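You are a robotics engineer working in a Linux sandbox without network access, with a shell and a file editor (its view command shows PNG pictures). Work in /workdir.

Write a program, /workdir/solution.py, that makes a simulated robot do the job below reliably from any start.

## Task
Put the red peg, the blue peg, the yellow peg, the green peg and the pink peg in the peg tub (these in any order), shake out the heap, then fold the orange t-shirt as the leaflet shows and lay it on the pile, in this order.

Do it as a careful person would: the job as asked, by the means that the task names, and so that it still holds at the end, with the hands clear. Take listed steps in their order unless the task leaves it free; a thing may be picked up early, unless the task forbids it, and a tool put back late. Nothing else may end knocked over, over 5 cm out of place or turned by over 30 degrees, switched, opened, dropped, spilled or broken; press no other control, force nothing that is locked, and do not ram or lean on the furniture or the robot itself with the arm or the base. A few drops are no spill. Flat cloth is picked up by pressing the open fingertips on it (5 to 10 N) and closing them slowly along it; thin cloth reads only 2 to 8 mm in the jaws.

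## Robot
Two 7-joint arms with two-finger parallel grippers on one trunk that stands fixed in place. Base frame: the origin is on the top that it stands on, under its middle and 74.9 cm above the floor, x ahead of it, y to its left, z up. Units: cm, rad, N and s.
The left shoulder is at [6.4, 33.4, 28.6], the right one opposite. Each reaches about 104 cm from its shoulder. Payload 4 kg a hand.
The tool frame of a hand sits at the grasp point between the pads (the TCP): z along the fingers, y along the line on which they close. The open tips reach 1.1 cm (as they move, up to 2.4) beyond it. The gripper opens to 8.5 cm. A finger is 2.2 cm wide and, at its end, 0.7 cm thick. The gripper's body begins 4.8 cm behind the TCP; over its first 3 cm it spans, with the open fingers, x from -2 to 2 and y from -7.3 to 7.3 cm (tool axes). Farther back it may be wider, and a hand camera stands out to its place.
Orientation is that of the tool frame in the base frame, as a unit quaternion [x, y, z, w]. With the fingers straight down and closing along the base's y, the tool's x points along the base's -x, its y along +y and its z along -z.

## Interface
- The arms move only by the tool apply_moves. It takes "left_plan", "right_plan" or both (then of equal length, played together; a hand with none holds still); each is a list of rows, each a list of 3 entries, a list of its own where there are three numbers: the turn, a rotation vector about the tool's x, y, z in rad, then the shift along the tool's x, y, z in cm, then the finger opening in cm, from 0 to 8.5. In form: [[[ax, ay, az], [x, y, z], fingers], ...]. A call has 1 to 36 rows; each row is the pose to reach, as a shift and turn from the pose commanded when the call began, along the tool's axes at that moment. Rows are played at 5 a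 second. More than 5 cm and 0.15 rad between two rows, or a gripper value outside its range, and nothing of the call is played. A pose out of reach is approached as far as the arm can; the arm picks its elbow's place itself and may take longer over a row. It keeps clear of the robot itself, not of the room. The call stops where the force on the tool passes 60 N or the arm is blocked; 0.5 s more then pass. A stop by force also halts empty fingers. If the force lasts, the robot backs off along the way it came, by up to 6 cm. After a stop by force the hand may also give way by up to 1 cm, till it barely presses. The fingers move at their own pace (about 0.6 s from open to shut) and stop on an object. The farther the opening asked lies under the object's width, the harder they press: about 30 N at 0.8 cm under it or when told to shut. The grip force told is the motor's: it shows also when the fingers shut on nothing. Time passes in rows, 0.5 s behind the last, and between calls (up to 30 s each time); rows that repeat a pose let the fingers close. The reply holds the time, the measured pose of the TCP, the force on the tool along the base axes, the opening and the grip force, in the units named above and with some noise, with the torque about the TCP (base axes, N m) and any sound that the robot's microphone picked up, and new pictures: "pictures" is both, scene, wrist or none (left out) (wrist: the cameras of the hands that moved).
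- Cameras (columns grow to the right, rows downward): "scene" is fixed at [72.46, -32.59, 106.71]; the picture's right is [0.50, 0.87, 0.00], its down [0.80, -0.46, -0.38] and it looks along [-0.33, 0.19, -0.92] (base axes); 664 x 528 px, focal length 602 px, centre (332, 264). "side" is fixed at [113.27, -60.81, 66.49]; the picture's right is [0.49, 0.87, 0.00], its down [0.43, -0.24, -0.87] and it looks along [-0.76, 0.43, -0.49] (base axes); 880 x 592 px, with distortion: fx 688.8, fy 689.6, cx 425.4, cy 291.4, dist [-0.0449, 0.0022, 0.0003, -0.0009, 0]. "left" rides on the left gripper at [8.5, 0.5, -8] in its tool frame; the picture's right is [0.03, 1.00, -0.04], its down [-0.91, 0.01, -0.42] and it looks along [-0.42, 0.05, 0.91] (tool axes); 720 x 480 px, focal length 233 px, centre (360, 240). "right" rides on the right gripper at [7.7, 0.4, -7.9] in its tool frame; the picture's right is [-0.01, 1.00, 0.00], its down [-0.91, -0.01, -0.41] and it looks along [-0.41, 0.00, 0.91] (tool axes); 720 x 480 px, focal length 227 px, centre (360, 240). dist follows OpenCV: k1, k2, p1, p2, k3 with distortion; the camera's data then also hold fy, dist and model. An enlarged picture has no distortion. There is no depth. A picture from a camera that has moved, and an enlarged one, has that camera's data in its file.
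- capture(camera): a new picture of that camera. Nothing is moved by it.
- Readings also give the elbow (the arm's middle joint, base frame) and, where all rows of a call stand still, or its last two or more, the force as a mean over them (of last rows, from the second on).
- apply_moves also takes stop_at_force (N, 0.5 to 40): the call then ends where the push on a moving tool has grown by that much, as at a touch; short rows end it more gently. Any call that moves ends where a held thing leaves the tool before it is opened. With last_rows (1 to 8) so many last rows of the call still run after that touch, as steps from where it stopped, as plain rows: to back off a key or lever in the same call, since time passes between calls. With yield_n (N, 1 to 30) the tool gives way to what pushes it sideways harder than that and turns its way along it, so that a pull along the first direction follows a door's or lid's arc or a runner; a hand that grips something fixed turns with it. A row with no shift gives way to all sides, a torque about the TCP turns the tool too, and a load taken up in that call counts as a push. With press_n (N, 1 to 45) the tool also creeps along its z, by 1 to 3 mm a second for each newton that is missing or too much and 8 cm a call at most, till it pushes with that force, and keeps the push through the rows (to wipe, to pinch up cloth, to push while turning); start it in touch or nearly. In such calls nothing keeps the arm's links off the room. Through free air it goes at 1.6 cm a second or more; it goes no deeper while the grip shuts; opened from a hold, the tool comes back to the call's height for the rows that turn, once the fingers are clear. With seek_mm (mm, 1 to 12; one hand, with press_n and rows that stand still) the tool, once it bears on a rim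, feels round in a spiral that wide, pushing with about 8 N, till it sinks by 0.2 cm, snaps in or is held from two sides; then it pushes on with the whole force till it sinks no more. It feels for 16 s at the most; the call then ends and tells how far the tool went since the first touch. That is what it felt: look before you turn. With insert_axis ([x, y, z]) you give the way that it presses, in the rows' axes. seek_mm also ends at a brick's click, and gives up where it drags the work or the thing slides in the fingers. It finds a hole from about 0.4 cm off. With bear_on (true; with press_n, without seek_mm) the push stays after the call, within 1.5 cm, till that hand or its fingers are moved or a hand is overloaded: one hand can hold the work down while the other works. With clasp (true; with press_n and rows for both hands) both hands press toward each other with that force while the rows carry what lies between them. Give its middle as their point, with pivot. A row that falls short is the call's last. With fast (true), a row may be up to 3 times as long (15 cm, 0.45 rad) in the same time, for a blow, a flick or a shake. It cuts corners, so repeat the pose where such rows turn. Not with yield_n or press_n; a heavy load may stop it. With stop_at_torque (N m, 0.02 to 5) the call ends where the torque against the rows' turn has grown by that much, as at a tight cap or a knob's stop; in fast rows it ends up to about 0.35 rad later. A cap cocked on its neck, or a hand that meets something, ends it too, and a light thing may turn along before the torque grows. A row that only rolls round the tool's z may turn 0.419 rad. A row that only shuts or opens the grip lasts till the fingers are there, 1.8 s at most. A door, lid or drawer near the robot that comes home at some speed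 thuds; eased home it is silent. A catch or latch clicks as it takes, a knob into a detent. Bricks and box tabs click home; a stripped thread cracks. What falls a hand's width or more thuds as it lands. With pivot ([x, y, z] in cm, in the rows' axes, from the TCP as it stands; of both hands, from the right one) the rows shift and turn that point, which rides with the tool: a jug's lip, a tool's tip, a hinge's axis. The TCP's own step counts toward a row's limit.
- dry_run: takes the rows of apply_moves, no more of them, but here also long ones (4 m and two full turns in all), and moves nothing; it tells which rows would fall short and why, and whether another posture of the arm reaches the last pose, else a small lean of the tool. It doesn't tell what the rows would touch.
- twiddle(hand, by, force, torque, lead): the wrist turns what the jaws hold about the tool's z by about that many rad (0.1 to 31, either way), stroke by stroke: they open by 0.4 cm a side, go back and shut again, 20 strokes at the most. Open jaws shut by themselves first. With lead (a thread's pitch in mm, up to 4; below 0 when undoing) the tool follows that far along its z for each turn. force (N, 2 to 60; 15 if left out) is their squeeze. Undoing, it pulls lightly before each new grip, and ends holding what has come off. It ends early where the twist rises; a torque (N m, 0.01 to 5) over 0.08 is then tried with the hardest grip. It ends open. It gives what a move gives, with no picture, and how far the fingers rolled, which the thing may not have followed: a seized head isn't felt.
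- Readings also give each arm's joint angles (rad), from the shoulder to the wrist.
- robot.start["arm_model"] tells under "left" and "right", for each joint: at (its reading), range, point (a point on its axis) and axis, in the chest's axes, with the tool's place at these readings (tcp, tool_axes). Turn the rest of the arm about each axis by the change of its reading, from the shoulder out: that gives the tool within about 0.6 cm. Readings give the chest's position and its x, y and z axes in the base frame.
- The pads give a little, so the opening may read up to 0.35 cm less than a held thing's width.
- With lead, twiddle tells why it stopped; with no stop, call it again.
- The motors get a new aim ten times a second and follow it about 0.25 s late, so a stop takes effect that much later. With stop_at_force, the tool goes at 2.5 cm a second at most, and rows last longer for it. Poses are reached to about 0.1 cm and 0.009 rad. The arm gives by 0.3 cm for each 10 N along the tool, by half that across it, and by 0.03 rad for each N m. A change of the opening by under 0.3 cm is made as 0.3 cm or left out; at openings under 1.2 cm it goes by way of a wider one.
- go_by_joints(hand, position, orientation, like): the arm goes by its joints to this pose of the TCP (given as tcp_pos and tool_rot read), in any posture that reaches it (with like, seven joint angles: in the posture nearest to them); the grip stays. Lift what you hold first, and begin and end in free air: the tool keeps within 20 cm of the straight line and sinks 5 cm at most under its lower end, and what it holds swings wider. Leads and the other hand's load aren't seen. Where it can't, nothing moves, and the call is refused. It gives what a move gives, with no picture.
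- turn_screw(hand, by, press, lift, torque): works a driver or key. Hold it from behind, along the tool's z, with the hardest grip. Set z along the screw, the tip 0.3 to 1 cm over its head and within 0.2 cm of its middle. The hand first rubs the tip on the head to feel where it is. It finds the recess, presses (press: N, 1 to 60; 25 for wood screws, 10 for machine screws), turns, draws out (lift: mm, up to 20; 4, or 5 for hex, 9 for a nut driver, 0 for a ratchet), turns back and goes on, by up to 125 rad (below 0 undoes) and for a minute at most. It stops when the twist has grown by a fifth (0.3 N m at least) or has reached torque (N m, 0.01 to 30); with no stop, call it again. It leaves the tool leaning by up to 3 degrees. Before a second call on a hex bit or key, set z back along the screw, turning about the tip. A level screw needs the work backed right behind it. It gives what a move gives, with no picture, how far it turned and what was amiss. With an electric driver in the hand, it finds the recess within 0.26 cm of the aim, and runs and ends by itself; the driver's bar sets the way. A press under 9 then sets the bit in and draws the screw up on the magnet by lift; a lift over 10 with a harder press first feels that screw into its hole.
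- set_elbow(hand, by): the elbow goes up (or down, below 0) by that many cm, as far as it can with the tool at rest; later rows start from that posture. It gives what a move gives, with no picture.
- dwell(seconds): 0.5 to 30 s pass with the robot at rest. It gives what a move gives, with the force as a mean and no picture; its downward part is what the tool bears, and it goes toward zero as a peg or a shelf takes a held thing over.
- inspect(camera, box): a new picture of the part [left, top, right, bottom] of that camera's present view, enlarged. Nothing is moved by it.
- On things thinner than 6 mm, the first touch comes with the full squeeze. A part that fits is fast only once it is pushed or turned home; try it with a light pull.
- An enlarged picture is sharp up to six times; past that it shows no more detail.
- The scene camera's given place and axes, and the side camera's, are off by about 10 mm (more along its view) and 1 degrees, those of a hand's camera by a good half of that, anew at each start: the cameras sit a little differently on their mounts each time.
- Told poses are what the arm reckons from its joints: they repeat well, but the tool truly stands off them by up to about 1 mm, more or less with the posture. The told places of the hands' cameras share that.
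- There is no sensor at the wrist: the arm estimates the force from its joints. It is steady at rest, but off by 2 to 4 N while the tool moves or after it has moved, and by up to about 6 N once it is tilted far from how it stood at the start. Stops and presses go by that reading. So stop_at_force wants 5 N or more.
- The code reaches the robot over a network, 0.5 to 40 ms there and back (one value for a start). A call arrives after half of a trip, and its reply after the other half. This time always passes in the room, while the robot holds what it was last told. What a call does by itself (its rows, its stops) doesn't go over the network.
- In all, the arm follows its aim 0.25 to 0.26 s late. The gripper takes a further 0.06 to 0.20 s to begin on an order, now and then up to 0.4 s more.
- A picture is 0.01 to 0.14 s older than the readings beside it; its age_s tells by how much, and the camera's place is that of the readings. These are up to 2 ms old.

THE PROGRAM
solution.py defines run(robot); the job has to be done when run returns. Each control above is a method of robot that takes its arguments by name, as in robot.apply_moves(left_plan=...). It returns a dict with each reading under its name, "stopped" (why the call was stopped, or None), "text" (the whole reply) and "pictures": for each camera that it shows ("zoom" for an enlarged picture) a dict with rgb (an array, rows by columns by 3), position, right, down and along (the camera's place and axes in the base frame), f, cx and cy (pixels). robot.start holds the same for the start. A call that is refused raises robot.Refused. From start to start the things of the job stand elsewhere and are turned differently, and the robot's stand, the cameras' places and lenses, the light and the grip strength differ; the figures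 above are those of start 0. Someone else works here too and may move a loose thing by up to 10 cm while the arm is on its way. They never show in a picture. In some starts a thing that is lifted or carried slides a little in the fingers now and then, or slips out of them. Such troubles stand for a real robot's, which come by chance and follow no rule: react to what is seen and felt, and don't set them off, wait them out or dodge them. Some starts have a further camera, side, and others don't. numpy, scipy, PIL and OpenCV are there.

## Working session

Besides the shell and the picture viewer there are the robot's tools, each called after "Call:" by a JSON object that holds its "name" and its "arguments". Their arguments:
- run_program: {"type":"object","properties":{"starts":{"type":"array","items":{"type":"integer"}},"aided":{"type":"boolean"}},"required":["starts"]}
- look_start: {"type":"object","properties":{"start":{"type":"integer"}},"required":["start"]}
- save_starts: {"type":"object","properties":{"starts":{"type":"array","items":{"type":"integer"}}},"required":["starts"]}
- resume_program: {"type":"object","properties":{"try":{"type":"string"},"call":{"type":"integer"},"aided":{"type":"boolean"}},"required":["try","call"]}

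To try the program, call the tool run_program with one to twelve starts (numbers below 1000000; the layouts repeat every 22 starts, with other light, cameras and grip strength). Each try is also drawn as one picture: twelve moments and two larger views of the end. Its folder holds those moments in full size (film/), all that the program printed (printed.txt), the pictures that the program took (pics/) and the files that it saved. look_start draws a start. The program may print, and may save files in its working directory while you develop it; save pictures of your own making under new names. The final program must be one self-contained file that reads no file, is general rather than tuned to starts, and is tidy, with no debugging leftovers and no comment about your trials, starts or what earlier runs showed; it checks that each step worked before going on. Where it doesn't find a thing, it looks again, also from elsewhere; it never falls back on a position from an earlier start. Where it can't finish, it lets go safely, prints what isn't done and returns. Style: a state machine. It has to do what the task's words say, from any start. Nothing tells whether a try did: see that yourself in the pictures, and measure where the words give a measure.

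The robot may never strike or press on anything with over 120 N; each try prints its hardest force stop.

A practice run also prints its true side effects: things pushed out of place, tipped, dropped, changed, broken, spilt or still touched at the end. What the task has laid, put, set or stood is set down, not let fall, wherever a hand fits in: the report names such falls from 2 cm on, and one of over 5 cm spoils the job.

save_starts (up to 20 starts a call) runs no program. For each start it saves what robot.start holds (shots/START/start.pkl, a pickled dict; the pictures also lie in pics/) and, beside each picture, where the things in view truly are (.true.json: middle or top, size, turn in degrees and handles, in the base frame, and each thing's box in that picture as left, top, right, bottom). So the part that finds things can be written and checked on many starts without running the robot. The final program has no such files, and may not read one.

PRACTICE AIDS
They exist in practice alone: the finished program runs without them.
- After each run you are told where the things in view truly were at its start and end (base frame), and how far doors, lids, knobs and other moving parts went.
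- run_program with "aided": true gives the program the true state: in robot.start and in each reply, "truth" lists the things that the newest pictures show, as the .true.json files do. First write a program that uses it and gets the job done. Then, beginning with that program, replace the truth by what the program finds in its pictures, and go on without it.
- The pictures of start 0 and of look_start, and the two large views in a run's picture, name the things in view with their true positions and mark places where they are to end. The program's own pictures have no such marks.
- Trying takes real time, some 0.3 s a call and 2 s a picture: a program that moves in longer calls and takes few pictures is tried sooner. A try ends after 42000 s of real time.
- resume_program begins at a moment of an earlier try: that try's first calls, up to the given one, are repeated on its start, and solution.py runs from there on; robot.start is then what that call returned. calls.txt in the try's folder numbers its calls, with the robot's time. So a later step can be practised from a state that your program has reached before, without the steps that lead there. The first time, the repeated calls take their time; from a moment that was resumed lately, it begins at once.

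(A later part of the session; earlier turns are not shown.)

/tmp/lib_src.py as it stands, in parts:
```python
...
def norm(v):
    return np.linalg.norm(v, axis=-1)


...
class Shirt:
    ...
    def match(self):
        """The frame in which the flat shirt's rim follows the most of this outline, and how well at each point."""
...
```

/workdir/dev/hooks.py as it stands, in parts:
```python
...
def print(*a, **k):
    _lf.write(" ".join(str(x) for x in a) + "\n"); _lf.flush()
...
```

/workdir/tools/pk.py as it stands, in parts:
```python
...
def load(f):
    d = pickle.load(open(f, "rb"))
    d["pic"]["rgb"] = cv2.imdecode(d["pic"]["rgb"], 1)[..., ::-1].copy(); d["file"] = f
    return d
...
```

```bash
cd /workdir && cat > tools/slides.py <<'E'
import sys,re,glob,pickle,numpy as np,math
def hands(l):
    o={}
    for m in re.finditer(r'([LR])\[([^\]]*)\] h(\S+) l\[([^\]]*)\] o(\S+) F\[([^\]]*)\]',l):
        f=lambda s:np.array(list(map(float,s.split(','))))
        o[m[1]]=(f(m[2]),float(m[3]),f(m[4]),float(m[5]),f(m[6]))
    return o
def loc(b,p):
    a=math.radians(b['yaw']); d=np.array(p[:2])-b['centre'][:2]
    return np.array([d@[math.cos(a),math.sin(a)],d@[-math.sin(a),math.cos(a)]])
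for run in sys.argv[1:]:
  for d in sorted(glob.glob(f'/workdir/runs/{int(run):03d}_start*')):
    L=open(d+'/log.txt').read().split('\n'); C=[];st=None
    for l in L:
        if l.startswith('=='): st=l.split()[1]
        m=re.match(r'   c(\d+) .*apply_m(\d+)',l)
        if m: C.append((int(m[1]),int(m[2]),hands(l),st))
    P=sorted(int(f[-7:-4]) for f in glob.glob(d+'/p[0-9]*.pkl'))
    for a,b,c in zip(C,C[1:],C[2:]):
        if b[3]=='see_pile' and len(b[2])==2 and len(c[2])==2 and b[1]==5 and a[1]<=3 and all(v[3]==0 and v[0][2]<2.5 for v in b[2].values()) and all(v[0][2]<2.5 for v in a[2].values()):
            p0=max(p for p in P if p<a[0]); nx=[p for p in P if p>c[0]]
            if not nx: continue
            t0=pickle.load(open(f'{d}/p{p0:03d}.pkl','rb')); tab=t0['mem']['room']['table']; t0=t0['truth']
            t1=pickle.load(open(f'{d}/p{nx[0]:03d}.pkl','rb'))['truth']
            if 'pile board' not in t0 or t1['pile board']['call']<c[0]: continue
            B0,B1=t0['pile board'],t1['pile board']
            h0={k:loc(B0,v[0]) for k,v in b[2].items()}; h1={k:loc(B1,v[0]) for k,v in c[2].items()}
            if h0['L']@h1['L']<0: h1={k:-v for k,v in h1.items()}; B1=dict(B1,yaw=B1['yaw']+180)
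            n='folded blue t-shirt' if t1.get('folded blue t-shirt',{}).get('call',0)>c[0] else 'folded cream t-shirt'
            sh=np.linalg.norm(loc(B1,t1[n]['centre'])-loc(B0,t0[n]['centre'])) if n in t0 and t1[n]['call']>c[0] else -1
            r=lambda v:','.join(f'{x:.1f}' for x in v)
            mv=loc(B0,B1['centre']); turn=(B1['yaw']-B0['yaw']+180)%360-180
            print(d[14:].replace('_start',':'),f"c{c[0]} L{r(h0['L'])} R{r(h0['R'])} mv {r(mv)} t{turn:.0f} | slipL {r(h1['L']-h0['L'])} R {r(h1['R']-h0['R'])} z {b[2]['L'][0][2]-tab:.1f},{b[2]['R'][0][2]-tab:.1f}>{c[2]['L'][0][2]-tab:.1f},{c[2]['R'][0][2]-tab:.1f} pile {sh:.1f}")
E
python3 tools/slides.py 36 37 43
```

```text
036:73 c214 L-7.9,13.5 R-7.1,-14.5 mv -10.1,10.0 t-31 | slipL -0.1,1.1 R -0.6,0.8 z 0.1,0.0>0.1,0.2 pile 0.8
036:73 c242 L-8.2,13.6 R-6.5,-15.4 mv 13.8,-2.8 t37 | slipL 0.6,0.6 R -1.5,0.7 z 0.1,0.1>0.0,0.2 pile 0.5
036:74 c188 L-8.2,13.3 R-6.9,-14.9 mv -5.4,19.6 t-14 | slipL 0.4,0.3 R -0.7,1.0 z 0.2,0.2>0.3,0.4 pile 0.7
036:74 c232 L-7.9,13.2 R-6.5,-14.5 mv 10.3,-18.1 t18 | slipL 0.1,1.0 R -1.3,0.6 z 0.1,0.2>-0.1,0.1 pile 1.0
036:74 c341 L-7.7,13.5 R-7.0,-14.8 mv -7.8,21.5 t-91 | slipL 1.0,1.1 R 1.6,1.4 z 0.1,0.2>0.5,0.0 pile 0.0
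036:74 c369 L-8.1,13.9 R-7.2,-14.1 mv 20.7,7.6 t94 | slipL 1.1,0.8 R 0.0,0.6 z 0.3,0.1>0.0,0.2 pile 0.0
036:75 c232 L-7.7,13.5 R-7.2,-14.4 mv -9.8,16.6 t-15 | slipL 0.2,0.6 R -0.4,0.6 z 0.2,0.3>0.1,0.5 pile 0.9
036:75 c258 L-8.2,13.5 R-6.9,-15.0 mv 14.0,-13.7 t16 | slipL 0.3,0.6 R -0.7,0.7 z 0.2,0.2>0.1,0.2 pile 0.9
036:77 c274 L-7.8,13.7 R-7.5,-14.8 mv -12.2,13.2 t-83 | slipL -0.6,0.3 R -0.1,1.3 z 0.1,0.1>0.6,0.4 pile 0.6
036:77 c310 L-8.5,13.8 R-7.1,-13.8 mv 14.2,9.8 t91 | slipL 1.4,0.3 R -0.1,-0.1 z 0.3,0.1>0.0,0.4 pile 0.0
036:77 c319 L-8.0,13.4 R-6.8,-14.7 mv 1.5,3.2 t-13 | slipL -0.7,-5.7 R 0.4,-2.6 z 0.3,0.2>0.7,0.2 pile 0.9
036:77 c331 L-7.9,13.6 R-6.9,-14.5 mv 0.3,-4.1 t6 | slipL 0.1,0.4 R -1.1,0.6 z 0.0,0.1>0.0,0.1 pile 0.4
036:77 c502 L-7.9,13.7 R-7.1,-14.9 mv -1.7,12.6 t-37 | slipL -10.9,-10.1 R -11.7,5.1 z 0.2,0.1>-0.1,0.1 pile 0.3
036:78 c192 L-7.9,13.8 R-7.1,-14.7 mv -9.4,4.4 t-33 | slipL -0.6,0.6 R -0.1,1.0 z 0.2,0.2>0.3,0.2 pile 0.8
036:78 c220 L-8.2,13.7 R-6.6,-14.9 mv 10.0,1.5 t37 | slipL 0.8,0.8 R -0.7,0.3 z 0.2,0.2>0.1,0.0 pile 0.5
036:81 c194 L-7.7,13.6 R-6.6,-14.9 mv -24.0,15.3 t-68 | slipL -1.2,0.3 R -1.0,1.4 z 0.1,0.2>0.6,0.0 pile 0.1
036:81 c226 L-8.3,13.3 R-6.9,-14.8 mv 22.6,16.1 t72 | slipL 0.4,1.2 R 0.4,0.8 z 0.2,0.0>0.0,0.4 pile 0.2
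036:84 c196 L-7.7,13.5 R-6.6,-14.6 mv -9.0,12.8 t-82 | slipL -0.4,0.9 R 0.0,1.0 z 0.1,0.1>0.4,0.1 pile 0.5
036:84 c229 L-8.3,13.5 R-7.4,-14.5 mv 13.0,7.3 t92 | slipL 1.1,0.6 R -0.4,-0.3 z 0.2,0.1>0.0,0.5 pile 0.0
036:89 c204 L11.1,9.6 R-12.9,8.7 mv -4.4,-5.9 t3 | slipL 1.0,-0.2 R 1.0,0.9 z 0.3,0.1>0.3,0.1 pile 0.2
036:89 c242 L11.1,10.0 R-13.0,8.8 mv 3.9,4.9 t-2 | slipL 0.9,-0.0 R 0.9,0.6 z 0.2,0.1>0.3,0.1 pile 0.1
036:89 c364 L10.8,10.1 R-12.7,8.3 mv -4.6,-5.7 t2 | slipL 0.8,-0.2 R 0.8,0.7 z 0.3,-0.0>0.2,-0.1 pile 0.1
036:89 c417 L11.2,10.0 R-12.9,8.8 mv 4.6,5.8 t-2 | slipL 1.0,-0.2 R 1.0,0.6 z 0.2,0.1>0.3,0.1 pile 0.1
037:102 c294 L10.9,9.1 R-12.7,9.1 mv -0.4,-6.9 t-15 | slipL 0.4,-0.0 R 0.6,0.2 z 0.2,0.2>0.3,0.2 pile 1.0
037:102 c322 L11.3,9.3 R-12.7,8.9 mv -1.6,6.3 t16 | slipL 0.3,0.0 R 0.3,0.2 z 0.2,0.2>0.2,0.2 pile 1.0
037:103 c202 L-7.7,13.8 R-7.1,-14.7 mv -11.7,20.9 t-68 | slipL 2.1,-12.9 R -2.6,-4.5 z 0.2,0.1>0.8,0.4 pile 2.6
037:103 c220 L-6.6,-13.9 R12.8,-10.6 mv 0.0,0.1 t0 | slipL -1.6,-0.4 R 1.2,0.3 z 0.2,0.3>0.3,0.1 pile 0.3
037:103 c234 L-6.2,-13.3 R13.1,-9.9 mv 0.3,0.4 t0 | slipL -2.0,-0.9 R 0.9,-0.1 z 0.2,0.2>0.4,-0.0 pile 0.1
037:103 c248 L-6.4,-13.2 R12.9,-9.7 mv 0.6,0.7 t1 | slipL -2.8,-0.9 R 1.0,-0.5 z 0.2,0.2>0.2,0.2 pile 0.4
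037:103 c262 L-6.5,-13.1 R12.1,-9.8 mv 0.7,1.3 t1 | slipL -3.0,-1.4 R 1.1,-1.2 z -0.1,0.2>0.1,-0.0 pile 0.2
037:103 c276 L-8.7,-12.6 R13.8,-10.2 mv 2.3,-10.4 t-46 | slipL -3.0,-0.2 R -2.5,-1.1 z 0.1,0.2>0.1,0.4 pile 0.4
037:103 c316 L-10.6,-12.6 R13.6,-10.6 mv -2.6,-2.2 t66 | slipL -0.9,0.3 R -1.1,-2.1 z 0.2,0.1>0.1,0.6 pile 0.2
037:103 c325 L-7.4,10.9 R-4.4,-16.7 mv 13.1,6.7 t-135 | slipL 12.2,-5.8 R 4.7,38.5 z 0.7,0.3>0.8,-0.3 pile 4.9
037:103 c339 L-2.5,12.5 R-4.5,-16.1 mv 1.1,-12.4 t9 | slipL 0.6,1.7 R -0.7,1.8 z 0.2,0.1>0.1,0.2 pile 0.6
037:103 c457 L-2.6,12.0 R-4.6,-16.2 mv -14.3,22.8 t-68 | slipL -1.3,1.9 R -0.1,2.0 z 0.2,0.1>0.7,0.1 pile 0.9
037:103 c474 L-3.3,12.4 R-4.3,-15.8 mv 25.9,4.0 t72 | slipL 1.7,1.9 R -0.4,1.2 z 0.3,0.1>-0.0,0.2 pile 0.9
037:103 c483 L-2.5,12.2 R-4.6,-16.1 mv 0.4,-0.9 t-8 | slipL 0.3,1.9 R -0.4,2.2 z 0.2,-0.0>0.2,0.1 pile 0.1
037:107 c332 L11.1,9.7 R-12.5,8.8 mv 2.1,-3.6 t1 | slipL 0.5,-0.1 R 0.6,0.3 z 0.3,0.2>0.3,0.3 pile 0.1
037:107 c361 L11.6,9.8 R-12.4,8.5 mv -2.7,3.2 t0 | slipL 0.5,-0.2 R 0.5,0.4 z 0.3,0.1>0.2,0.2 pile 0.1
037:108 c426 L11.1,9.8 R-12.5,8.9 mv -6.9,-5.7 t1 | slipL 0.5,-0.0 R 0.5,0.4 z 0.2,0.1>0.2,0.0 pile 0.1
037:109 c192 L10.7,9.7 R-12.2,9.2 mv -6.3,5.9 t2 | slipL 0.9,-0.1 R 0.8,0.3 z 0.2,0.2>0.2,0.2 pile 0.0
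037:109 c219 L10.8,10.2 R-12.6,8.4 mv 5.2,-6.4 t-4 | slipL 0.7,0.0 R 0.7,0.5 z 0.2,0.2>0.2,0.2 pile 0.1
037:111 c216 L11.2,9.6 R-12.7,8.7 mv -4.7,-5.7 t-15 | slipL 0.8,0.1 R 0.7,0.7 z 0.2,0.2>0.3,0.1 pile 0.9
037:111 c253 L11.0,9.7 R-12.9,8.6 mv 2.9,6.2 t19 | slipL 1.1,-0.3 R 1.1,1.1 z 0.2,0.1>0.2,0.1 pile 1.1
037:111 c370 L11.2,0.2 R-12.3,-1.0 mv -4.7,-5.3 t1 | slipL 0.3,-0.2 R 0.3,0.0 z 0.2,0.1>0.2,0.2 pile 0.1
037:111 c411 L10.8,10.0 R-12.7,8.6 mv 4.3,5.0 t-5 | slipL 0.8,-0.1 R 0.8,0.5 z 0.2,0.1>0.2,0.1 pile 0.3
037:88 c206 L-7.7,13.3 R-6.9,-14.8 mv -8.1,11.2 t-15 | slipL 0.1,0.9 R -0.7,1.1 z 0.2,0.2>0.2,0.4 pile 0.8
037:88 c232 L-8.1,13.7 R-6.8,-14.9 mv 11.1,-8.9 t19 | slipL 0.8,0.8 R -1.2,0.9 z 0.1,0.2>0.1,0.1 pile 0.5
037:96 c206 L-8.0,13.1 R-6.8,-14.9 mv -6.2,12.1 t-31 | slipL 0.1,1.3 R -0.6,1.3 z 0.2,0.2>0.1,0.4 pile 0.5
037:96 c298 L-8.1,13.7 R-7.1,-14.9 mv 12.1,-6.9 t38 | slipL 0.4,0.6 R -1.3,1.1 z 0.1,0.2>0.1,0.1 pile 0.4
037:98 c261 L-7.9,13.3 R-6.4,-14.9 mv -8.3,-3.8 t-15 | slipL -0.2,1.2 R -0.6,1.3 z 0.1,0.2>0.2,0.2 pile 0.2
037:98 c298 L-7.9,14.1 R-7.2,-14.0 mv 7.1,5.6 t19 | slipL 0.5,0.1 R 0.2,0.1 z 0.2,0.2>0.2,0.0 pile 0.3
037:98 c412 L-7.8,13.2 R-6.7,-14.9 mv -9.6,3.3 t2 | slipL 0.2,0.8 R -0.6,0.8 z 0.0,0.1>0.1,0.1 pile 0.0
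037:98 c486 L-7.9,13.6 R-6.8,-14.6 mv 9.8,-4.1 t-4 | slipL 0.2,0.6 R -0.4,0.7 z 0.2,0.1>0.1,0.1 pile 0.2
043:112 c237 L-8.2,13.7 R-6.6,-14.3 mv -27.8,6.2 t-67 | slipL -0.2,-0.0 R -0.6,0.5 z 0.1,0.1>0.5,-0.0 pile 1.0
043:112 c269 L-8.4,13.6 R-7.2,-14.6 mv 16.3,23.5 t75 | slipL 0.4,1.2 R 0.2,0.4 z 0.3,0.1>0.1,-0.0 pile 0.9
043:114 c209 L-8.2,13.3 R-6.5,-14.7 mv -21.0,1.3 t2 | slipL -0.2,0.9 R -0.8,1.0 z -0.1,0.1>-0.1,0.1 pile 0.0
043:114 c237 L-8.0,13.8 R-7.0,-14.2 mv 21.0,-2.2 t-1 | slipL -0.1,0.2 R 0.3,0.2 z 0.0,0.1>0.1,-0.1 pile 0.1
043:116 c210 L-7.7,13.7 R-6.3,-14.3 mv -19.3,9.2 t35 | slipL 0.3,-0.0 R -0.9,0.1 z 0.0,0.0>0.1,0.1 pile 0.6
043:116 c236 L-7.7,13.6 R-7.0,-14.8 mv 10.5,-19.5 t-36 | slipL 0.2,1.2 R -0.6,1.3 z 0.0,0.1>-0.1,0.0 pile 0.6
043:118 c188 L-8.0,13.4 R-7.5,-14.7 mv -11.3,17.7 t-81 | slipL -0.5,0.4 R -0.9,0.9 z 0.1,0.2>0.4,0.1 pile 0.2
043:118 c216 L-8.4,13.5 R-7.2,-14.6 mv 19.0,8.0 t90 | slipL 1.0,0.8 R -0.3,0.7 z 0.1,0.1>-0.1,0.5 pile 0.1
043:120 c187 L-7.8,13.2 R-6.7,-14.8 mv -16.9,4.6 t36 | slipL 0.4,0.6 R -1.3,0.6 z 0.1,0.1>0.2,0.1 pile 0.6
043:120 c265 L-8.3,13.2 R-6.9,-14.9 mv 10.2,-14.8 t-40 | slipL 0.3,1.0 R 0.1,1.1 z 0.0,0.0>-0.1,0.0 pile 0.6
043:120 c376 L-7.9,13.3 R-6.8,-14.7 mv -5.1,-3.0 t-15 | slipL -0.2,0.8 R -0.6,1.3 z 0.1,0.0>0.1,0.0 pile 0.3
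043:120 c423 L-7.8,13.8 R-6.6,-14.7 mv 3.6,5.4 t22 | slipL 0.4,0.3 R -0.2,0.4 z 0.1,0.0>0.1,-0.1 pile 0.3
043:121 c189 L-7.8,13.3 R-7.4,-14.8 mv -9.6,22.2 t-31 | slipL -0.1,0.8 R -0.5,0.8 z -0.0,0.2>0.2,0.3 pile 0.6
043:121 c237 L-8.1,13.6 R-6.6,-15.0 mv 19.6,-14.3 t35 | slipL 1.0,0.6 R -0.8,0.7 z 0.1,0.2>-0.1,0.2 pile 0.3
043:123 c212 L-7.8,13.7 R-6.3,-15.2 mv -22.3,-0.2 t-55 | slipL -0.3,-0.1 R -6.3,9.4 z 0.0,0.1>0.2,0.2 pile 1.6
043:123 c227 L-14.0,-4.7 R8.7,-9.7 mv -10.0,4.5 t10 | slipL 2.5,-2.3 R 2.8,-0.1 z 0.1,0.0>0.0,0.2 pile 0.3
043:123 c253 L-5.0,16.8 R-10.3,-9.0 mv 30.9,14.5 t78 | slipL -8.1,-0.8 R -1.6,10.4 z 0.0,0.1>-0.2,-0.2 pile 4.7
043:124 c215 L11.0,9.6 R-13.1,8.8 mv -0.9,-7.1 t-14 | slipL 0.9,-0.0 R 1.1,0.9 z 0.1,-0.0>0.1,-0.0 pile 1.1
043:124 c244 L11.2,9.5 R-12.8,9.0 mv -1.2,7.0 t18 | slipL 0.4,-0.3 R 0.5,0.1 z 0.1,-0.0>0.1,-0.0 pile 1.1
043:125 c262 L-7.6,13.6 R-7.1,-14.5 mv -19.5,13.8 t20 | slipL 0.5,0.5 R -1.1,0.7 z 0.1,0.0>0.2,0.1 pile 0.2
043:125 c311 L-7.7,14.0 R-7.0,-14.6 mv 13.1,-20.4 t-21 | slipL 0.6,0.6 R -0.5,0.6 z 0.0,-0.1>-0.2,-0.2 pile 0.5
043:129 c199 L10.8,10.1 R-13.0,8.5 mv -4.9,-5.8 t-14 | slipL 1.1,0.0 R 1.2,1.0 z 0.1,-0.0>0.3,-0.0 pile 0.9
043:129 c236 L10.8,10.3 R-13.0,8.2 mv 3.2,6.2 t18 | slipL 1.0,-0.4 R 1.0,0.8 z 0.2,0.1>0.1,0.1 pile 0.8
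043:129 c352 L11.1,9.7 R-12.8,8.8 mv -8.8,-7.8 t-14 | slipL 1.0,0.1 R 1.1,1.0 z 0.2,-0.0>0.1,-0.0 pile 0.5
043:129 c402 L11.2,9.4 R-12.7,9.2 mv 6.9,10.1 t17 | slipL 0.7,-0.4 R 0.7,0.3 z 0.2,0.1>0.1,0.1 pile 0.3
043:131 c212 L10.6,9.6 R-12.5,9.1 mv -6.4,5.8 t2 | slipL 0.9,-0.0 R 0.9,0.6 z 0.1,-0.1>0.1,-0.0 pile 0.1
043:131 c259 L10.8,10.0 R-12.7,8.6 mv 5.4,-6.2 t-3 | slipL 0.6,-0.1 R 0.6,0.4 z 0.1,-0.0>0.1,-0.0 pile 0.0
```

```bash
cd /workdir && cat dev/src/20_view.py dev/src/25_room.py dev/src/35_layout.py
```

```text
# ---------------------------------------------------------------- pictures

class Grid:
    """Square cells on the table, indexed [ahead, left] in a frame at their middle."""

    def __init__(self, frame, size, cell):
        self.frame, self.cell = frame, cell
        self.shape = tuple(int(round(s / cell)) for s in size)
        self.middle = (np.array(self.shape) - 1) / 2
        self.xy = self.place(np.stack(np.indices(self.shape), -1))

    def place(self, index):
        return self.frame.world((np.asarray(index) - self.middle) * self.cell)

    def index(self, xy):
        return self.frame.local(np.asarray(xy)[..., :2]) / self.cell + self.middle

    def at(self, cells, xy):
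        index = np.clip(np.rint(self.index(xy)), 0, np.array(self.shape) - 1).astype(int)
        return cells[index[..., 0], index[..., 1]]

    def area(self, mask):
        return np.count_nonzero(mask) * self.cell ** 2

    def depth(self, mask):
        """How far each cell lies inside the mask; below zero outside it."""
        inner, outer = (cv2.distanceTransform(m.astype(np.uint8), cv2.DIST_L2, 5) for m in (mask, ~mask))
        return (np.minimum(inner, 1e4) - np.minimum(outer, 1e4)) * self.cell

    def opened(self, mask, radius):
        return self.depth(self.depth(mask) > radius) >= -radius

    def closed(self, mask, radius):
        return self.depth(self.depth(mask) >= -radius) > radius

    def blobs(self, mask, least):
        """The mask's connected parts of at least that area, the largest first."""
        _, labels, stats, _ = cv2.connectedComponentsWithStats(mask.astype(np.uint8), connectivity=4)
        areas = stats[1:, cv2.CC_STAT_AREA] * self.cell ** 2
        return [labels == k + 1 for k in np.argsort(-areas) if areas[k] >= least]

    def convex(self, mask):
        hull = cv2.convexHull(cv2.findNonZero(mask.astype(np.uint8)))
        return cv2.fillConvexPoly(np.zeros(self.shape, np.uint8), hull, 1) > 0

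    def box(self, frame, size):
        return (np.abs(frame.local(self.xy)) <= np.asarray(size) / 2).all(-1)

    def rectangle(self, mask):
        """The tightest rectangle round the mask: a frame along its longer side, and its size."""
        a, b, c, _ = self.place(cv2.boxPoints(cv2.minAreaRect(np.argwhere(mask).astype(np.float32))))
        long, short = sorted((b - a, c - b), key=norm, reverse=True)
        return Frame((a + c) / 2, float(angle_of(long))), np.array([norm(long), norm(short)]) + self.cell


class View:
    """One picture. Its tones are log(red/green), log(blue/green) and log(green), less the table's."""

    def __init__(self, picture, hand):
        self.hand = hand
        self.rgb = np.ascontiguousarray(picture["rgb"], np.uint8)
        self.position = np.asarray(picture["position"], float)
        self.axes = np.array([picture["right"], picture["down"], picture["along"]], float)
        self.told = self.position, self.axes
        self.focal = float(picture["f"])
        self.centre = np.array([picture["cx"], picture["cy"]]) - 0.5
        red, green, blue = cv2.split(cv2.log(cv2.GaussianBlur(self.rgb.astype(np.float32), (0, 0), 0.7) + 4))
        self.tones = cv2.merge([red - green, blue - green, green])
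        self.tint = np.zeros(3, np.float32)

    def balanced(self, guess):
        """Take the table's tones, which are about the given ones, as the zero of the tones."""
        tones = self.tones[::5, ::5].reshape(-1, 3) + self.tint
        tones = tones[(norm(tones[:, :2] - guess[:2]) < 0.04) & (tones[:, 2] > 4.1)]
        tint = np.float32(np.median(tones, 0) if len(tones) > 300 else guess)
        self.tones, self.tint = self.tones + (self.tint - tint), tint
        return self

    def balanced_like(self, other, corners):
        """Balance a picture that has a colour cast of its own by another view of the same four-sided patch."""
        patch = np.linspace(np.linspace(*corners[:2], 30), np.linspace(*corners[:1:-1], 30), 30)
        return self.balanced(np.nanmedian(self.sample(patch) - other.sample(patch), (0, 1)))

    def corrected(self, errors):
        """Apply this camera's shift (cm) and turn (degrees) from where it is told to be."""
        error, (position, axes) = errors[HANDS.index(self.hand)], self.told
        self.position = position + error[:3] @ axes
        self.axes = Rotation.from_rotvec(np.radians(error[3:])).as_matrix() @ axes
        return self

    def marks(self):
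        """Rays, in the camera's axes, to spots that can be told apart, and their descriptions."""
        sift = cv2.SIFT_create(1200, contrastThreshold=0.015)
        spots, looks = sift.detectAndCompute(cv2.cvtColor(self.rgb, cv2.COLOR_RGB2GRAY), None)
        return unit(xyz((np.reshape([spot.pt for spot in spots], (-1, 2)) - 0.25 - self.centre) / self.focal, 1.0)), looks

    def pixels(self, points):
        seen = (points - self.position) @ self.axes.T
        flat = seen[..., :2] / np.maximum(seen[..., 2:], 0.5)
        return np.clip(flat * self.focal + self.centre, -9, 9999).astype(np.float32)

    def sample(self, points):
        """The tones at a sheet of points; not a number where they are out of the picture."""
        return cv2.remap(self.tones, self.pixels(points), None, cv2.INTER_LINEAR,
                         borderMode=cv2.BORDER_CONSTANT, borderValue=(np.nan,) * 3)


WHITE = np.array([0.13, 0.06])


def is_table(tones):
    return (np.hypot(tones[..., 0] + 0.04, 0.75 * tones[..., 1]) < 0.1) & (np.abs(tones[..., 2] + 0.25) < 0.6)


def is_pale(tones):
    return (np.hypot(tones[..., 0] - WHITE[0], 0.7 * (tones[..., 1] - WHITE[1])) < 0.11) & ~is_table(tones)


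def is_lit(tones):
    return tones[..., 2] > -0.8


def hue_and_strength(tones):
    colour = tones[..., :2] - WHITE
    return np.degrees(angle_of(colour)), norm(colour)


def redness(tones):
    """How much redder than the table an orange colour is; zero for other colours."""
    hue, _ = hue_and_strength(tones)
    return np.where((hue > -62) & (hue < 15) & (tones[..., 2] > -2.2), tones[..., 0], 0.0)


def orange_cells(grid, red):
    """The cells that are about as red as the reddest broad patch."""
    ranked, least = np.sort(red[grid.opened(red > 0.35, 1.2)]), round(80 / grid.cell ** 2)
    return red > (0.62 * ranked[-least] if len(ranked) >= least else np.inf)


# ---------------------------------------------------------------- the things on the table

LEAFLET, LEAFLET_TOP, LEAFLET_RIDGE = (42.0, 19.3), 26.5, 3.7
PILE_BOARD, PILE, PILE_TOP, FULL_PILE_TOP = (26.0, 21.0), (22.9, 18.9), 5.1, 9.5
PEG_BOARD, BOARD_TOP = (32.0, 17.0), 0.9
TUB, TUB_FLOOR, TUB_TOP = (14.0, 11.0), 1.3, 4.5
PEG_LENGTH, PEG_TOP = 7.4, 1.2
# Each peg's hue, and by how much its colour stands out at the least.
PEG_COLOURS = {"red": (-3, 0.3), "pink": (27, 0.17), "blue": (130, 0.33), "green": (-148, 0.3), "yellow": (-84, 0.16)}
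POSTS = ((0.0, 0.0), (6.0, 33.0), (6.0, -33.0))


def fit_rectangle(grid, inside, outside, size, angles):
    """The frame in which a rectangle best covers `inside` and is ringed by `outside`, and how well."""
    cells = np.rint(np.asarray(size)[::-1] / grid.cell / 2 - 0.5).astype(int) * 2 + 1
    wider = cells + 2 * round(2.0 / grid.cell)
    maps = np.dstack([inside, outside]).astype(np.float32)
    fits = []
    for angle in angles:
        turn = cv2.getRotationMatrix2D(tuple(grid.middle[::-1]), -math.degrees(angle - grid.frame.angle), 1)
        turned = cv2.warpAffine(maps, turn, grid.shape[::-1])
        core, whole = (cv2.boxFilter(turned, -1, tuple(map(int, n)), normalize=False, borderType=cv2.BORDER_CONSTANT)
                       for n in (cells, wider))
        score = core[..., 0] / cells.prod() + 0.5 * (whole - core)[..., 1] / (wider.prod() - cells.prod())
        best = np.argwhere(score >= score.max() - 1e-3)
        best = best[norm(best - best[0]) * grid.cell < 4].mean(0)
        fits.append((Frame(Frame(grid.frame.origin, angle).world((best - grid.middle) * grid.cell), angle),
                     score.max() / 1.5))
    return max(fits, key=lambda fit: fit[1])


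class Room:
    """The table and what stands on it."""

    def __init__(self):
        self.grid = Grid(Frame(np.array([45.0, 0.0]), 0.0), (190, 190), 1.0)
        self.table = -0.4
        self.top = np.ones(self.grid.shape, bool)
        self.bare = self.top
        self.leaflet = self.pile = self.board = self.tub = self.heap = None
        self.supposed = {}
        self.update()

    def survey(self, views):
        """Find the table's top, and each thing by the patch of the top that it hides in every view."""
        grid = self.grid

        def share(test, height):
            tones = [view.sample(xyz(grid.xy, self.table + height)) for view in views]
            return sum(test(t) * is_lit(t) for t in tones) / np.maximum(sum(is_lit(t) for t in tones), 1)

        green = share(is_table, 0.0)
        parts = grid.blobs(grid.opened(green > 0.55, 2.0), 150)
        if not parts:
            return False
        joined = grid.blobs((grid.depth(np.any(parts, 0)) > -7) | grid.opened(green > 0.2, 2.0), 150)[0]
        self.top = grid.box(*grid.rectangle(np.any(parts, 0) & joined))
        self.bare = grid.opened(green > 0, 1.5) & self.top
        hidden = self.top & ~self.bare
        orange = hidden & (share(lambda tones: redness(tones) > 0.3, 2.0) > 0.7)
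        heaps = grid.blobs(orange_cells(grid, share(redness, 2.0) * orange), 60)
        self.heap = grid.xy[heaps[0]].mean(0) if heaps else None
        pale, heap = share(is_pale, 3.5), heaps[0] if heaps else 0
        looks = {PEG_BOARD: 1 - 0.25 * pale, PILE_BOARD: 0.75 + 0.25 * pale, LEAFLET: 0.75 + 0.25 * pale}

        def explain(left, sizes):
            choices = [(0.0, {})]
            for size in sizes:
                frame, score = fit_rectangle(grid, left * looks[size], self.bare, size, np.radians(np.arange(0, 180, 4)))
                if score > 0.6:
                    rest, frames = explain(left * ~grid.box(frame, size), sizes - {size})
                    choices.append((score + rest, {size: frame, **frames}))
            return max(choices, key=lambda choice: choice[0])

        self.board, self.pile, self.leaflet = map(explain(hidden * (1 - 0.5 * heap), set(looks))[1].get, looks)
        if self.leaflet and heaps:
            self.leaflet = self._fit_leaflet(views)
        self.tub = self.board
        self.update()
        return all(thing is not None for thing in (self.leaflet, self.pile, self.board, self.heap))

    def _fit_leaflet(self, views):
        """The frame, facing the heap, in which the table shows just outside the leaflet's edges and not within them."""
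        edges = []
        for grown in (-0.5, 1.0):
            half = np.divide(LEAFLET, 2) + grown
            gable = np.array([(0, -half[1], 0), (0, LEAFLET_RIDGE, LEAFLET_TOP + grown), (0, half[1], 0)])
            near, far = (gable + (end * half[0], 0, self.table) for end in (-1, 1))
            edges.extend(np.linspace(np.r_[near, near[:2], far[:2]], np.r_[far, near[1:], far[1:]], 12).reshape(-1, 3))
        edges, weights = np.array(edges), np.repeat([1.0, -1.0], len(edges) // 2)
        best = replace(self.leaflet, angle=self.leaflet.angle + math.pi * (self.leaflet.local(self.heap)[1] > 0))
        for step in (2.0, 0.6):
            frames = [Frame(best.world((u * step, v * step)), best.angle + deg(1.5 * turn * step))
                      for u, v, turn in itertools.product(range(-4, 5), range(-4, 5), range(-2, 3))]
            points = np.array([xyz(frame.world(edges[:, :2]), edges[:, 2]) for frame in frames])
            best = frames[np.argmin(sum(is_table(view.sample(points)) @ weights for view in views)
                                    + [0.1 * norm(frame.origin - self.leaflet.origin) for frame in frames])]
        return best

    @contextmanager
    def as_if(self, **frames):
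        """Plan as if the pile, the board or the tub stood in these frames, or were not there where one is None."""
        before, self.supposed = self.supposed, {**self.supposed, **frames}
        self.update()
        try:
            yield
        finally:
            self.supposed = before
            self.update()

    def update(self):
        """Work out the heights of things, the distances from them and the space left for cloth."""
        grid = self.grid
        pile, board, tub = (self.supposed.get(name, getattr(self, name)) for name in ("pile", "board", "tub"))
        self.floor = np.zeros(grid.shape)
        if board:
            self.floor[grid.box(board, PEG_BOARD)] = BOARD_TOP
        self.heights = np.zeros(grid.shape)
        if pile:
            self.heights[grid.box(pile, PILE_BOARD)] = BOARD_TOP
            self.heights[grid.box(pile, PILE)] = FULL_PILE_TOP
        if tub:
            self.heights[grid.box(tub, TUB)] = TUB_TOP
        if self.leaflet:
            side, half = self.leaflet.local(grid.xy)[..., 1], LEAFLET[1] / 2 + 1
            roof = np.interp(side, [-half, LEAFLET_RIDGE - 1, LEAFLET_RIDGE + 1, half], [1, LEAFLET_TOP, LEAFLET_TOP, 1])
            self.heights = np.where(grid.box(self.leaflet, np.add(LEAFLET, 1)), roof, self.heights)
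        posts = np.min([norm(grid.xy - post) for post in POSTS], 0)
        self.clear = np.minimum(grid.depth(self.heights == 0), posts - 6.0)
        self.inland = grid.depth(self.top)
        self.levels = np.array([h for h in np.arange(2.0, LEAFLET_TOP + 1, 2.5) if (self.heights >= h).any()])
        self.gaps = np.dstack([np.zeros(grid.shape + (0,))] + [over(grid.depth(self.heights < h), 0.5) for h in self.levels])

    def distance(self, points):
        """How far points are from the things on the table and from the trunk."""
        rise = over(points[..., 2:] - self.table - self.levels)
        things = np.hypot(self.grid.at(self.gaps, points), rise).min(-1, initial=99.0)
        return np.minimum(things, norm(points[..., :2]) - np.where(points[..., 2] < 14, 5.5, 3.5))

    def surface(self, xy):
        """The height of what cloth would lie on at these places."""
        tops = ((self.board, PEG_BOARD, BOARD_TOP), (self.pile, PILE_BOARD, BOARD_TOP), (self.pile, PILE, PILE_TOP))
        return self.table + np.max([top * (np.abs(frame.local(xy)) < np.add(size, 0.4) / 2).all(-1) for frame, size, top in tops], 0)

    def highest(self, xy, within):
        """The height of the tallest thing near any of these places."""
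        near = self.grid.at(self.gaps, xy).reshape(-1, len(self.levels) or 1).min(0, initial=99.0) < within
        return self.table + max([0.0, *self.levels[near[:len(self.levels)]]])


def find_pile(view, room, near):
    """The pile's frame, pointing to its collar; None if it does not show."""
    def cream_patches(grid):
        tones = view.sample(xyz(grid.xy, room.table + PILE_TOP - 0.8))
        cream = is_pale(tones) & (tones[..., 2] > -0.25) & room.grid.at(room.inland > -6, grid.xy)
        return tones, cream, grid.blobs(grid.opened(grid.closed(cream, 0.5), 3.0), 200)

    wide, fits = Grid(near, (90, 90), 0.5), []
    taken = wide.box(room.leaflet, LEAFLET) | wide.box(room.board, PEG_BOARD)
    for patch in cream_patches(wide)[2]:
        grid = Grid(Frame(wide.xy[patch].mean(0), 0.0), (44, 44), 0.25)
        tones, cream, _ = cream_patches(grid)
        cream &= norm(tones[..., :2] - np.nanmedian(tones[wide.at(patch, grid.xy)], 0)[:2]) < 0.06
        frame = grid.frame
        for turns in (np.arange(-90, 90, 6), np.arange(-4, 5)):
            frame, score = fit_rectangle(grid, cream, ~cream, np.subtract(PILE, 1.2), frame.angle + np.radians(turns))
        shade = cv2.morphologyEx(cv2.GaussianBlur(np.nan_to_num(tones[..., 2]), (0, 0), 1.5), cv2.MORPH_BLACKHAT,
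                                 np.ones((17, 17), np.uint8))
        if score > 0.75 and wide.area(patch) < 750 and wide.area(patch & taken) < 100:
            fits.append((score, max((replace(frame, angle=frame.angle + a) for a in (0, math.pi)),
                                    key=lambda f: shade[grid.box(replace(f, origin=f.world((6.5, 0))), (7, 11))].mean())))
    return max(fits, key=lambda fit: fit[0], default=(0, None))[1]


def find_tub(view, room):
    """The tub's frame, along its longer side; None if it does not show."""
    grid = Grid(room.tub, (46, 46), 0.2)
    tones = view.sample(xyz(grid.xy, room.table + TUB_TOP))
    wood = ~is_table(tones) & is_lit(tones) & grid.box(room.board, PEG_BOARD) & ~grid.box(room.tub, TUB)
    if grid.area(wood) < 20:
        return None
    steel = is_pale(tones) & is_lit(tones) & (tones[..., 1] > np.percentile(tones[wood, 1], 30) + 0.11)
    steel = ndimage.binary_fill_holes(grid.closed(grid.opened(steel, 0.25), 0.8))
    unsure = ~steel & (~is_lit(tones) | (hue_and_strength(tones)[1] > 0.45))
    frame = room.tub
    for turns in (np.arange(-90, 90, 6), np.arange(-4, 5)):
        frame, score = fit_rectangle(grid, steel + 0.6 * unsure, ~steel, TUB, frame.angle + np.radians(turns))
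    return frame if score > 0.8 else None


def find_board(view, room, frame):
    """The peg board's frame, which is about the given one; None if it does not show."""
    for cell, size, turns in ((0.5, (76, 76), np.arange(-90, 90, 5)), (0.2, (44, 30), np.arange(-4, 4.1, 0.5))):
        grid = Grid(frame, size, cell)
        tones = view.sample(xyz(grid.xy, room.table + BOARD_TOP))
        wood = grid.closed(grid.opened((tones[..., 0] > 0.06) & (tones[..., 2] > -0.45), 0.5), 1.0)
        wood |= ndimage.binary_fill_holes(wood) & ~is_table(tones)
        wood &= ~grid.box(room.leaflet, LEAFLET) & ~grid.box(room.pile, PILE_BOARD)
        sure = wood * np.where(room.grid.at(room.top, grid.xy), 1 - 0.15 * is_pale(tones), 0.55)
        frame, score = fit_rectangle(grid, sure, sure < 1, PEG_BOARD, frame.angle + np.radians(turns))
    return frame if score > 0.75 else None


@dataclass
class Peg:
    colour: str
    frame: Frame
    foot: float
    length: float

    @property
    def whole(self):
        return abs(self.length - PEG_LENGTH) < 1


def find_pegs(view, room, grid):
    """The best match outside the tub for each peg: a narrow patch that has more of its colour than what is round it."""
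    tones = view.sample(xyz(grid.xy, room.table + 1.3))
    colours = np.nan_to_num(tones[..., :2] - WHITE).astype(np.float32)
    usable = (tones[..., 2] + np.maximum(over(tones[..., 0]), tones[..., 1]) > -0.75) & (room.grid.at(room.inland, grid.xy) > -2)
    usable &= ~grid.box(room.leaflet, LEAFLET) & ~grid.box(room.tub, TUB) & (norm(grid.xy - room.heap) > 14)
    wood = colours[usable & grid.box(room.board, PEG_BOARD)]
    wood = np.median(wood, 0) if len(wood) * grid.cell ** 2 > 40 else np.zeros(2)
    disc = cv2.getStructuringElement(cv2.MORPH_ELLIPSE, (round(1.8 / grid.cell) * 2 + 1,) * 2)
    found = []
    for colour, (hue, least) in PEG_COLOURS.items():
        rise = cv2.morphologyEx(over(colours @ along(deg(hue)), over(wood @ along(deg(hue)))), cv2.MORPH_TOPHAT, disc)
        rise *= usable & (unit(colours) @ along(deg(hue)) > 0.7)
        for patch in grid.blobs(grid.closed(rise > 0.6 * least, 0.4), 2.5):
            peak = np.percentile(rise[patch], 85)
            blob = grid.blobs(grid.closed(patch & (rise > 0.45 * peak), 0.4), 0)[0]
            frame, size = grid.rectangle(blob)
            tone = np.median(colours[patch & (rise >= peak)], 0)
            off = abs(wrap(angle_of(tone) - deg(hue)))
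            on_table = room.grid.at(room.inland, frame.origin) > over(PEG_LENGTH - 1, size[0])
            if on_table and 3.5 < size[0] < 9.8 and 0.8 < size[1] < 3.6 and peak > least and off < deg(30):
                spread = grid.xy[blob] - grid.xy[blob].mean(0)
                frame.angle = float(angle_of(np.linalg.eigh(spread.T @ spread)[1][:, 1]))
                frame.origin = frame.world((0, frame.local(grid.xy[grid.convex(blob)].mean(0))[1]))
                levels = room.surface(frame.world([(-3, 0), (0, 0), (3, 0)]))
                foot = float(max(levels[1], levels[::2].mean()))
                scale = (view.position[2] - foot - 0.6 * PEG_TOP) / (view.position[2] - room.table - 1.3)
                frame.origin = view.position[:2] + (frame.origin - view.position[:2]) * scale
                doubt = abs(size[0] - PEG_LENGTH) + 5 * off + 2 * abs(math.log(norm(tone) / (0.42 if colour == "pink" else 0.75)))
                found.append((doubt, Peg(colour, frame, foot, size[0])))
    pegs = {}
    for _, peg in sorted(found, key=lambda match: match[0]):
        if peg.colour not in pegs and all((np.abs(p.frame.local(peg.frame.origin)) > (3, 1)).any() for p in pegs.values()):
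            pegs[peg.colour] = peg
    return list(pegs.values())


def peg_grip(peg, others, room):
    """Where along a peg to grip it, how wide, and from what level, so that the fingers come down on nothing else."""
    grips = []
    for shift, opening in itertools.product(np.arange(-3.0, 3.1, 0.75), (4.0, 3.0)):
        beside = np.linspace(0.9, opening / 2 + 1.0, 4)
        fingers = peg.frame.world(list(itertools.product(shift + np.array([-1.4, 0, 1.4]), np.r_[beside, -beside])))
        level = max(peg.foot, room.surface(fingers).max())
        things = [(room.tub, TUB)] + [(other.frame, (PEG_LENGTH, 1.9)) for other in others]
        blocked = sum((np.abs(frame.local(fingers)) < np.divide(size, 2)).all(-1).sum() for frame, size in things)
        blocked += 3 * over(10.5, norm(peg.frame.world((shift, 0)) - POSTS).min())
        grips.append((4 * (level - peg.foot) + 0.5 * abs(shift) + 0.6 * (opening < 4) + 0.7 * blocked, shift, opening, level))
    return min(grips)[1:]



FOLDED, CARRY = (22.3, 18.0), 6.8
ANOTHER_LAY, CRAMPED = 3.0, 12.0


class Layout:
    """Where the shirt is best folded, and where the pile should stand while the shirt is laid on it.

    A side of 1 means that the left hand works on the left of the frame in question.
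    """

    def __init__(self, room, pile):
        self.room, self.pile = room, pile
        self.stands = self.pile_stands(30)
        places = Places.roomy(room, OUTLINE)
        cost = self.folding(places) + places.crowding(room, OUTLINE)
        self.benches = {side: places.best(cost + places.two_hands(HEM, side) + places.two_hands((42, 14), side, 44))
                        for side in (1, -1)}
        self.cost, bench = min(self.benches.values(), key=lambda bench: bench[0])
        self.middle = bench.world((20, 0))

    def pile_stands(self, count, avoid=()):
        """Good places to slide the pile to without meeting certain points, with their cost and the hands' side there."""
        stands, sliding = self.pile.stands(avoid)
        laying = {side: sum(stands.two_hands((v, CARRY), side, z) for v, z in ((14, 30), (-9, 6))) for side in (1, -1)}
        return [(cost, stand, side) for side in laying for cost, stand in stands.few(sliding + 2 * laying[side], count)]

    def in_the_way(self, stand, points):
        """How far the pile would run into these points (the last axis but one) on its way to a stand."""
        pile = self.room.pile
        frames = (stand, Frame((stand.origin + pile.origin) / 2, (stand.angle + pile.angle) / 2))
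        depth = np.max([(np.add(PILE_BOARD, 5) / 2 - np.abs(f.local(points))).min(-1).max(-1) for f in frames], 0)
        return over(depth) * (not stand.near(pile))

    def folding(self, places, outline=OUTLINE):
        """The cost of folding the shirt in these frames and of taking it to the pile from there."""
        cost = places.crowding(self.room, outline)
        for point, mirror in itertools.product((HEM, SHOULDER_TIP), (1, MIRROR)):
            cost += 0.5 * places.one_hand(point * mirror, (point[0], 0))
        cost += sum(0.3 * over(5.0, self.room.grid.at(self.room.clear, places.at((45, left)))) ** 2 for left in (CARRY, -CARRY))
        cost += 2 * np.min([places.two_hands((1, 6), s) + places.two_hands((36, 6), s) for s in (1, -1)], 0)
        packet = np.stack([places.at(p)[:, :2] for p in itertools.product((18, 30, 42), (-10, 0, 10))], 1)
        lifting = {side: 2 * places.two_hands((20, CARRY), -side) for side in (1, -1)}
        return cost + np.min([more + lifting[side] + 2 * self.in_the_way(stand, packet)
                              + 1.5 * np.abs(wrap(stand.angle + math.pi - places.angle)) for more, stand, side in self.stands], 0)

    def moving_on(self, places):
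        """The cost of taking the shirt by its hem from these frames to a better one, and of folding it there."""
        return ANOTHER_LAY + np.min([places.two_hands(HEM, side) + cost for side, (cost, _) in self.benches.items()], 0)

    def spreading(self, places):
        return np.minimum(self.folding(places), self.moving_on(places))
```

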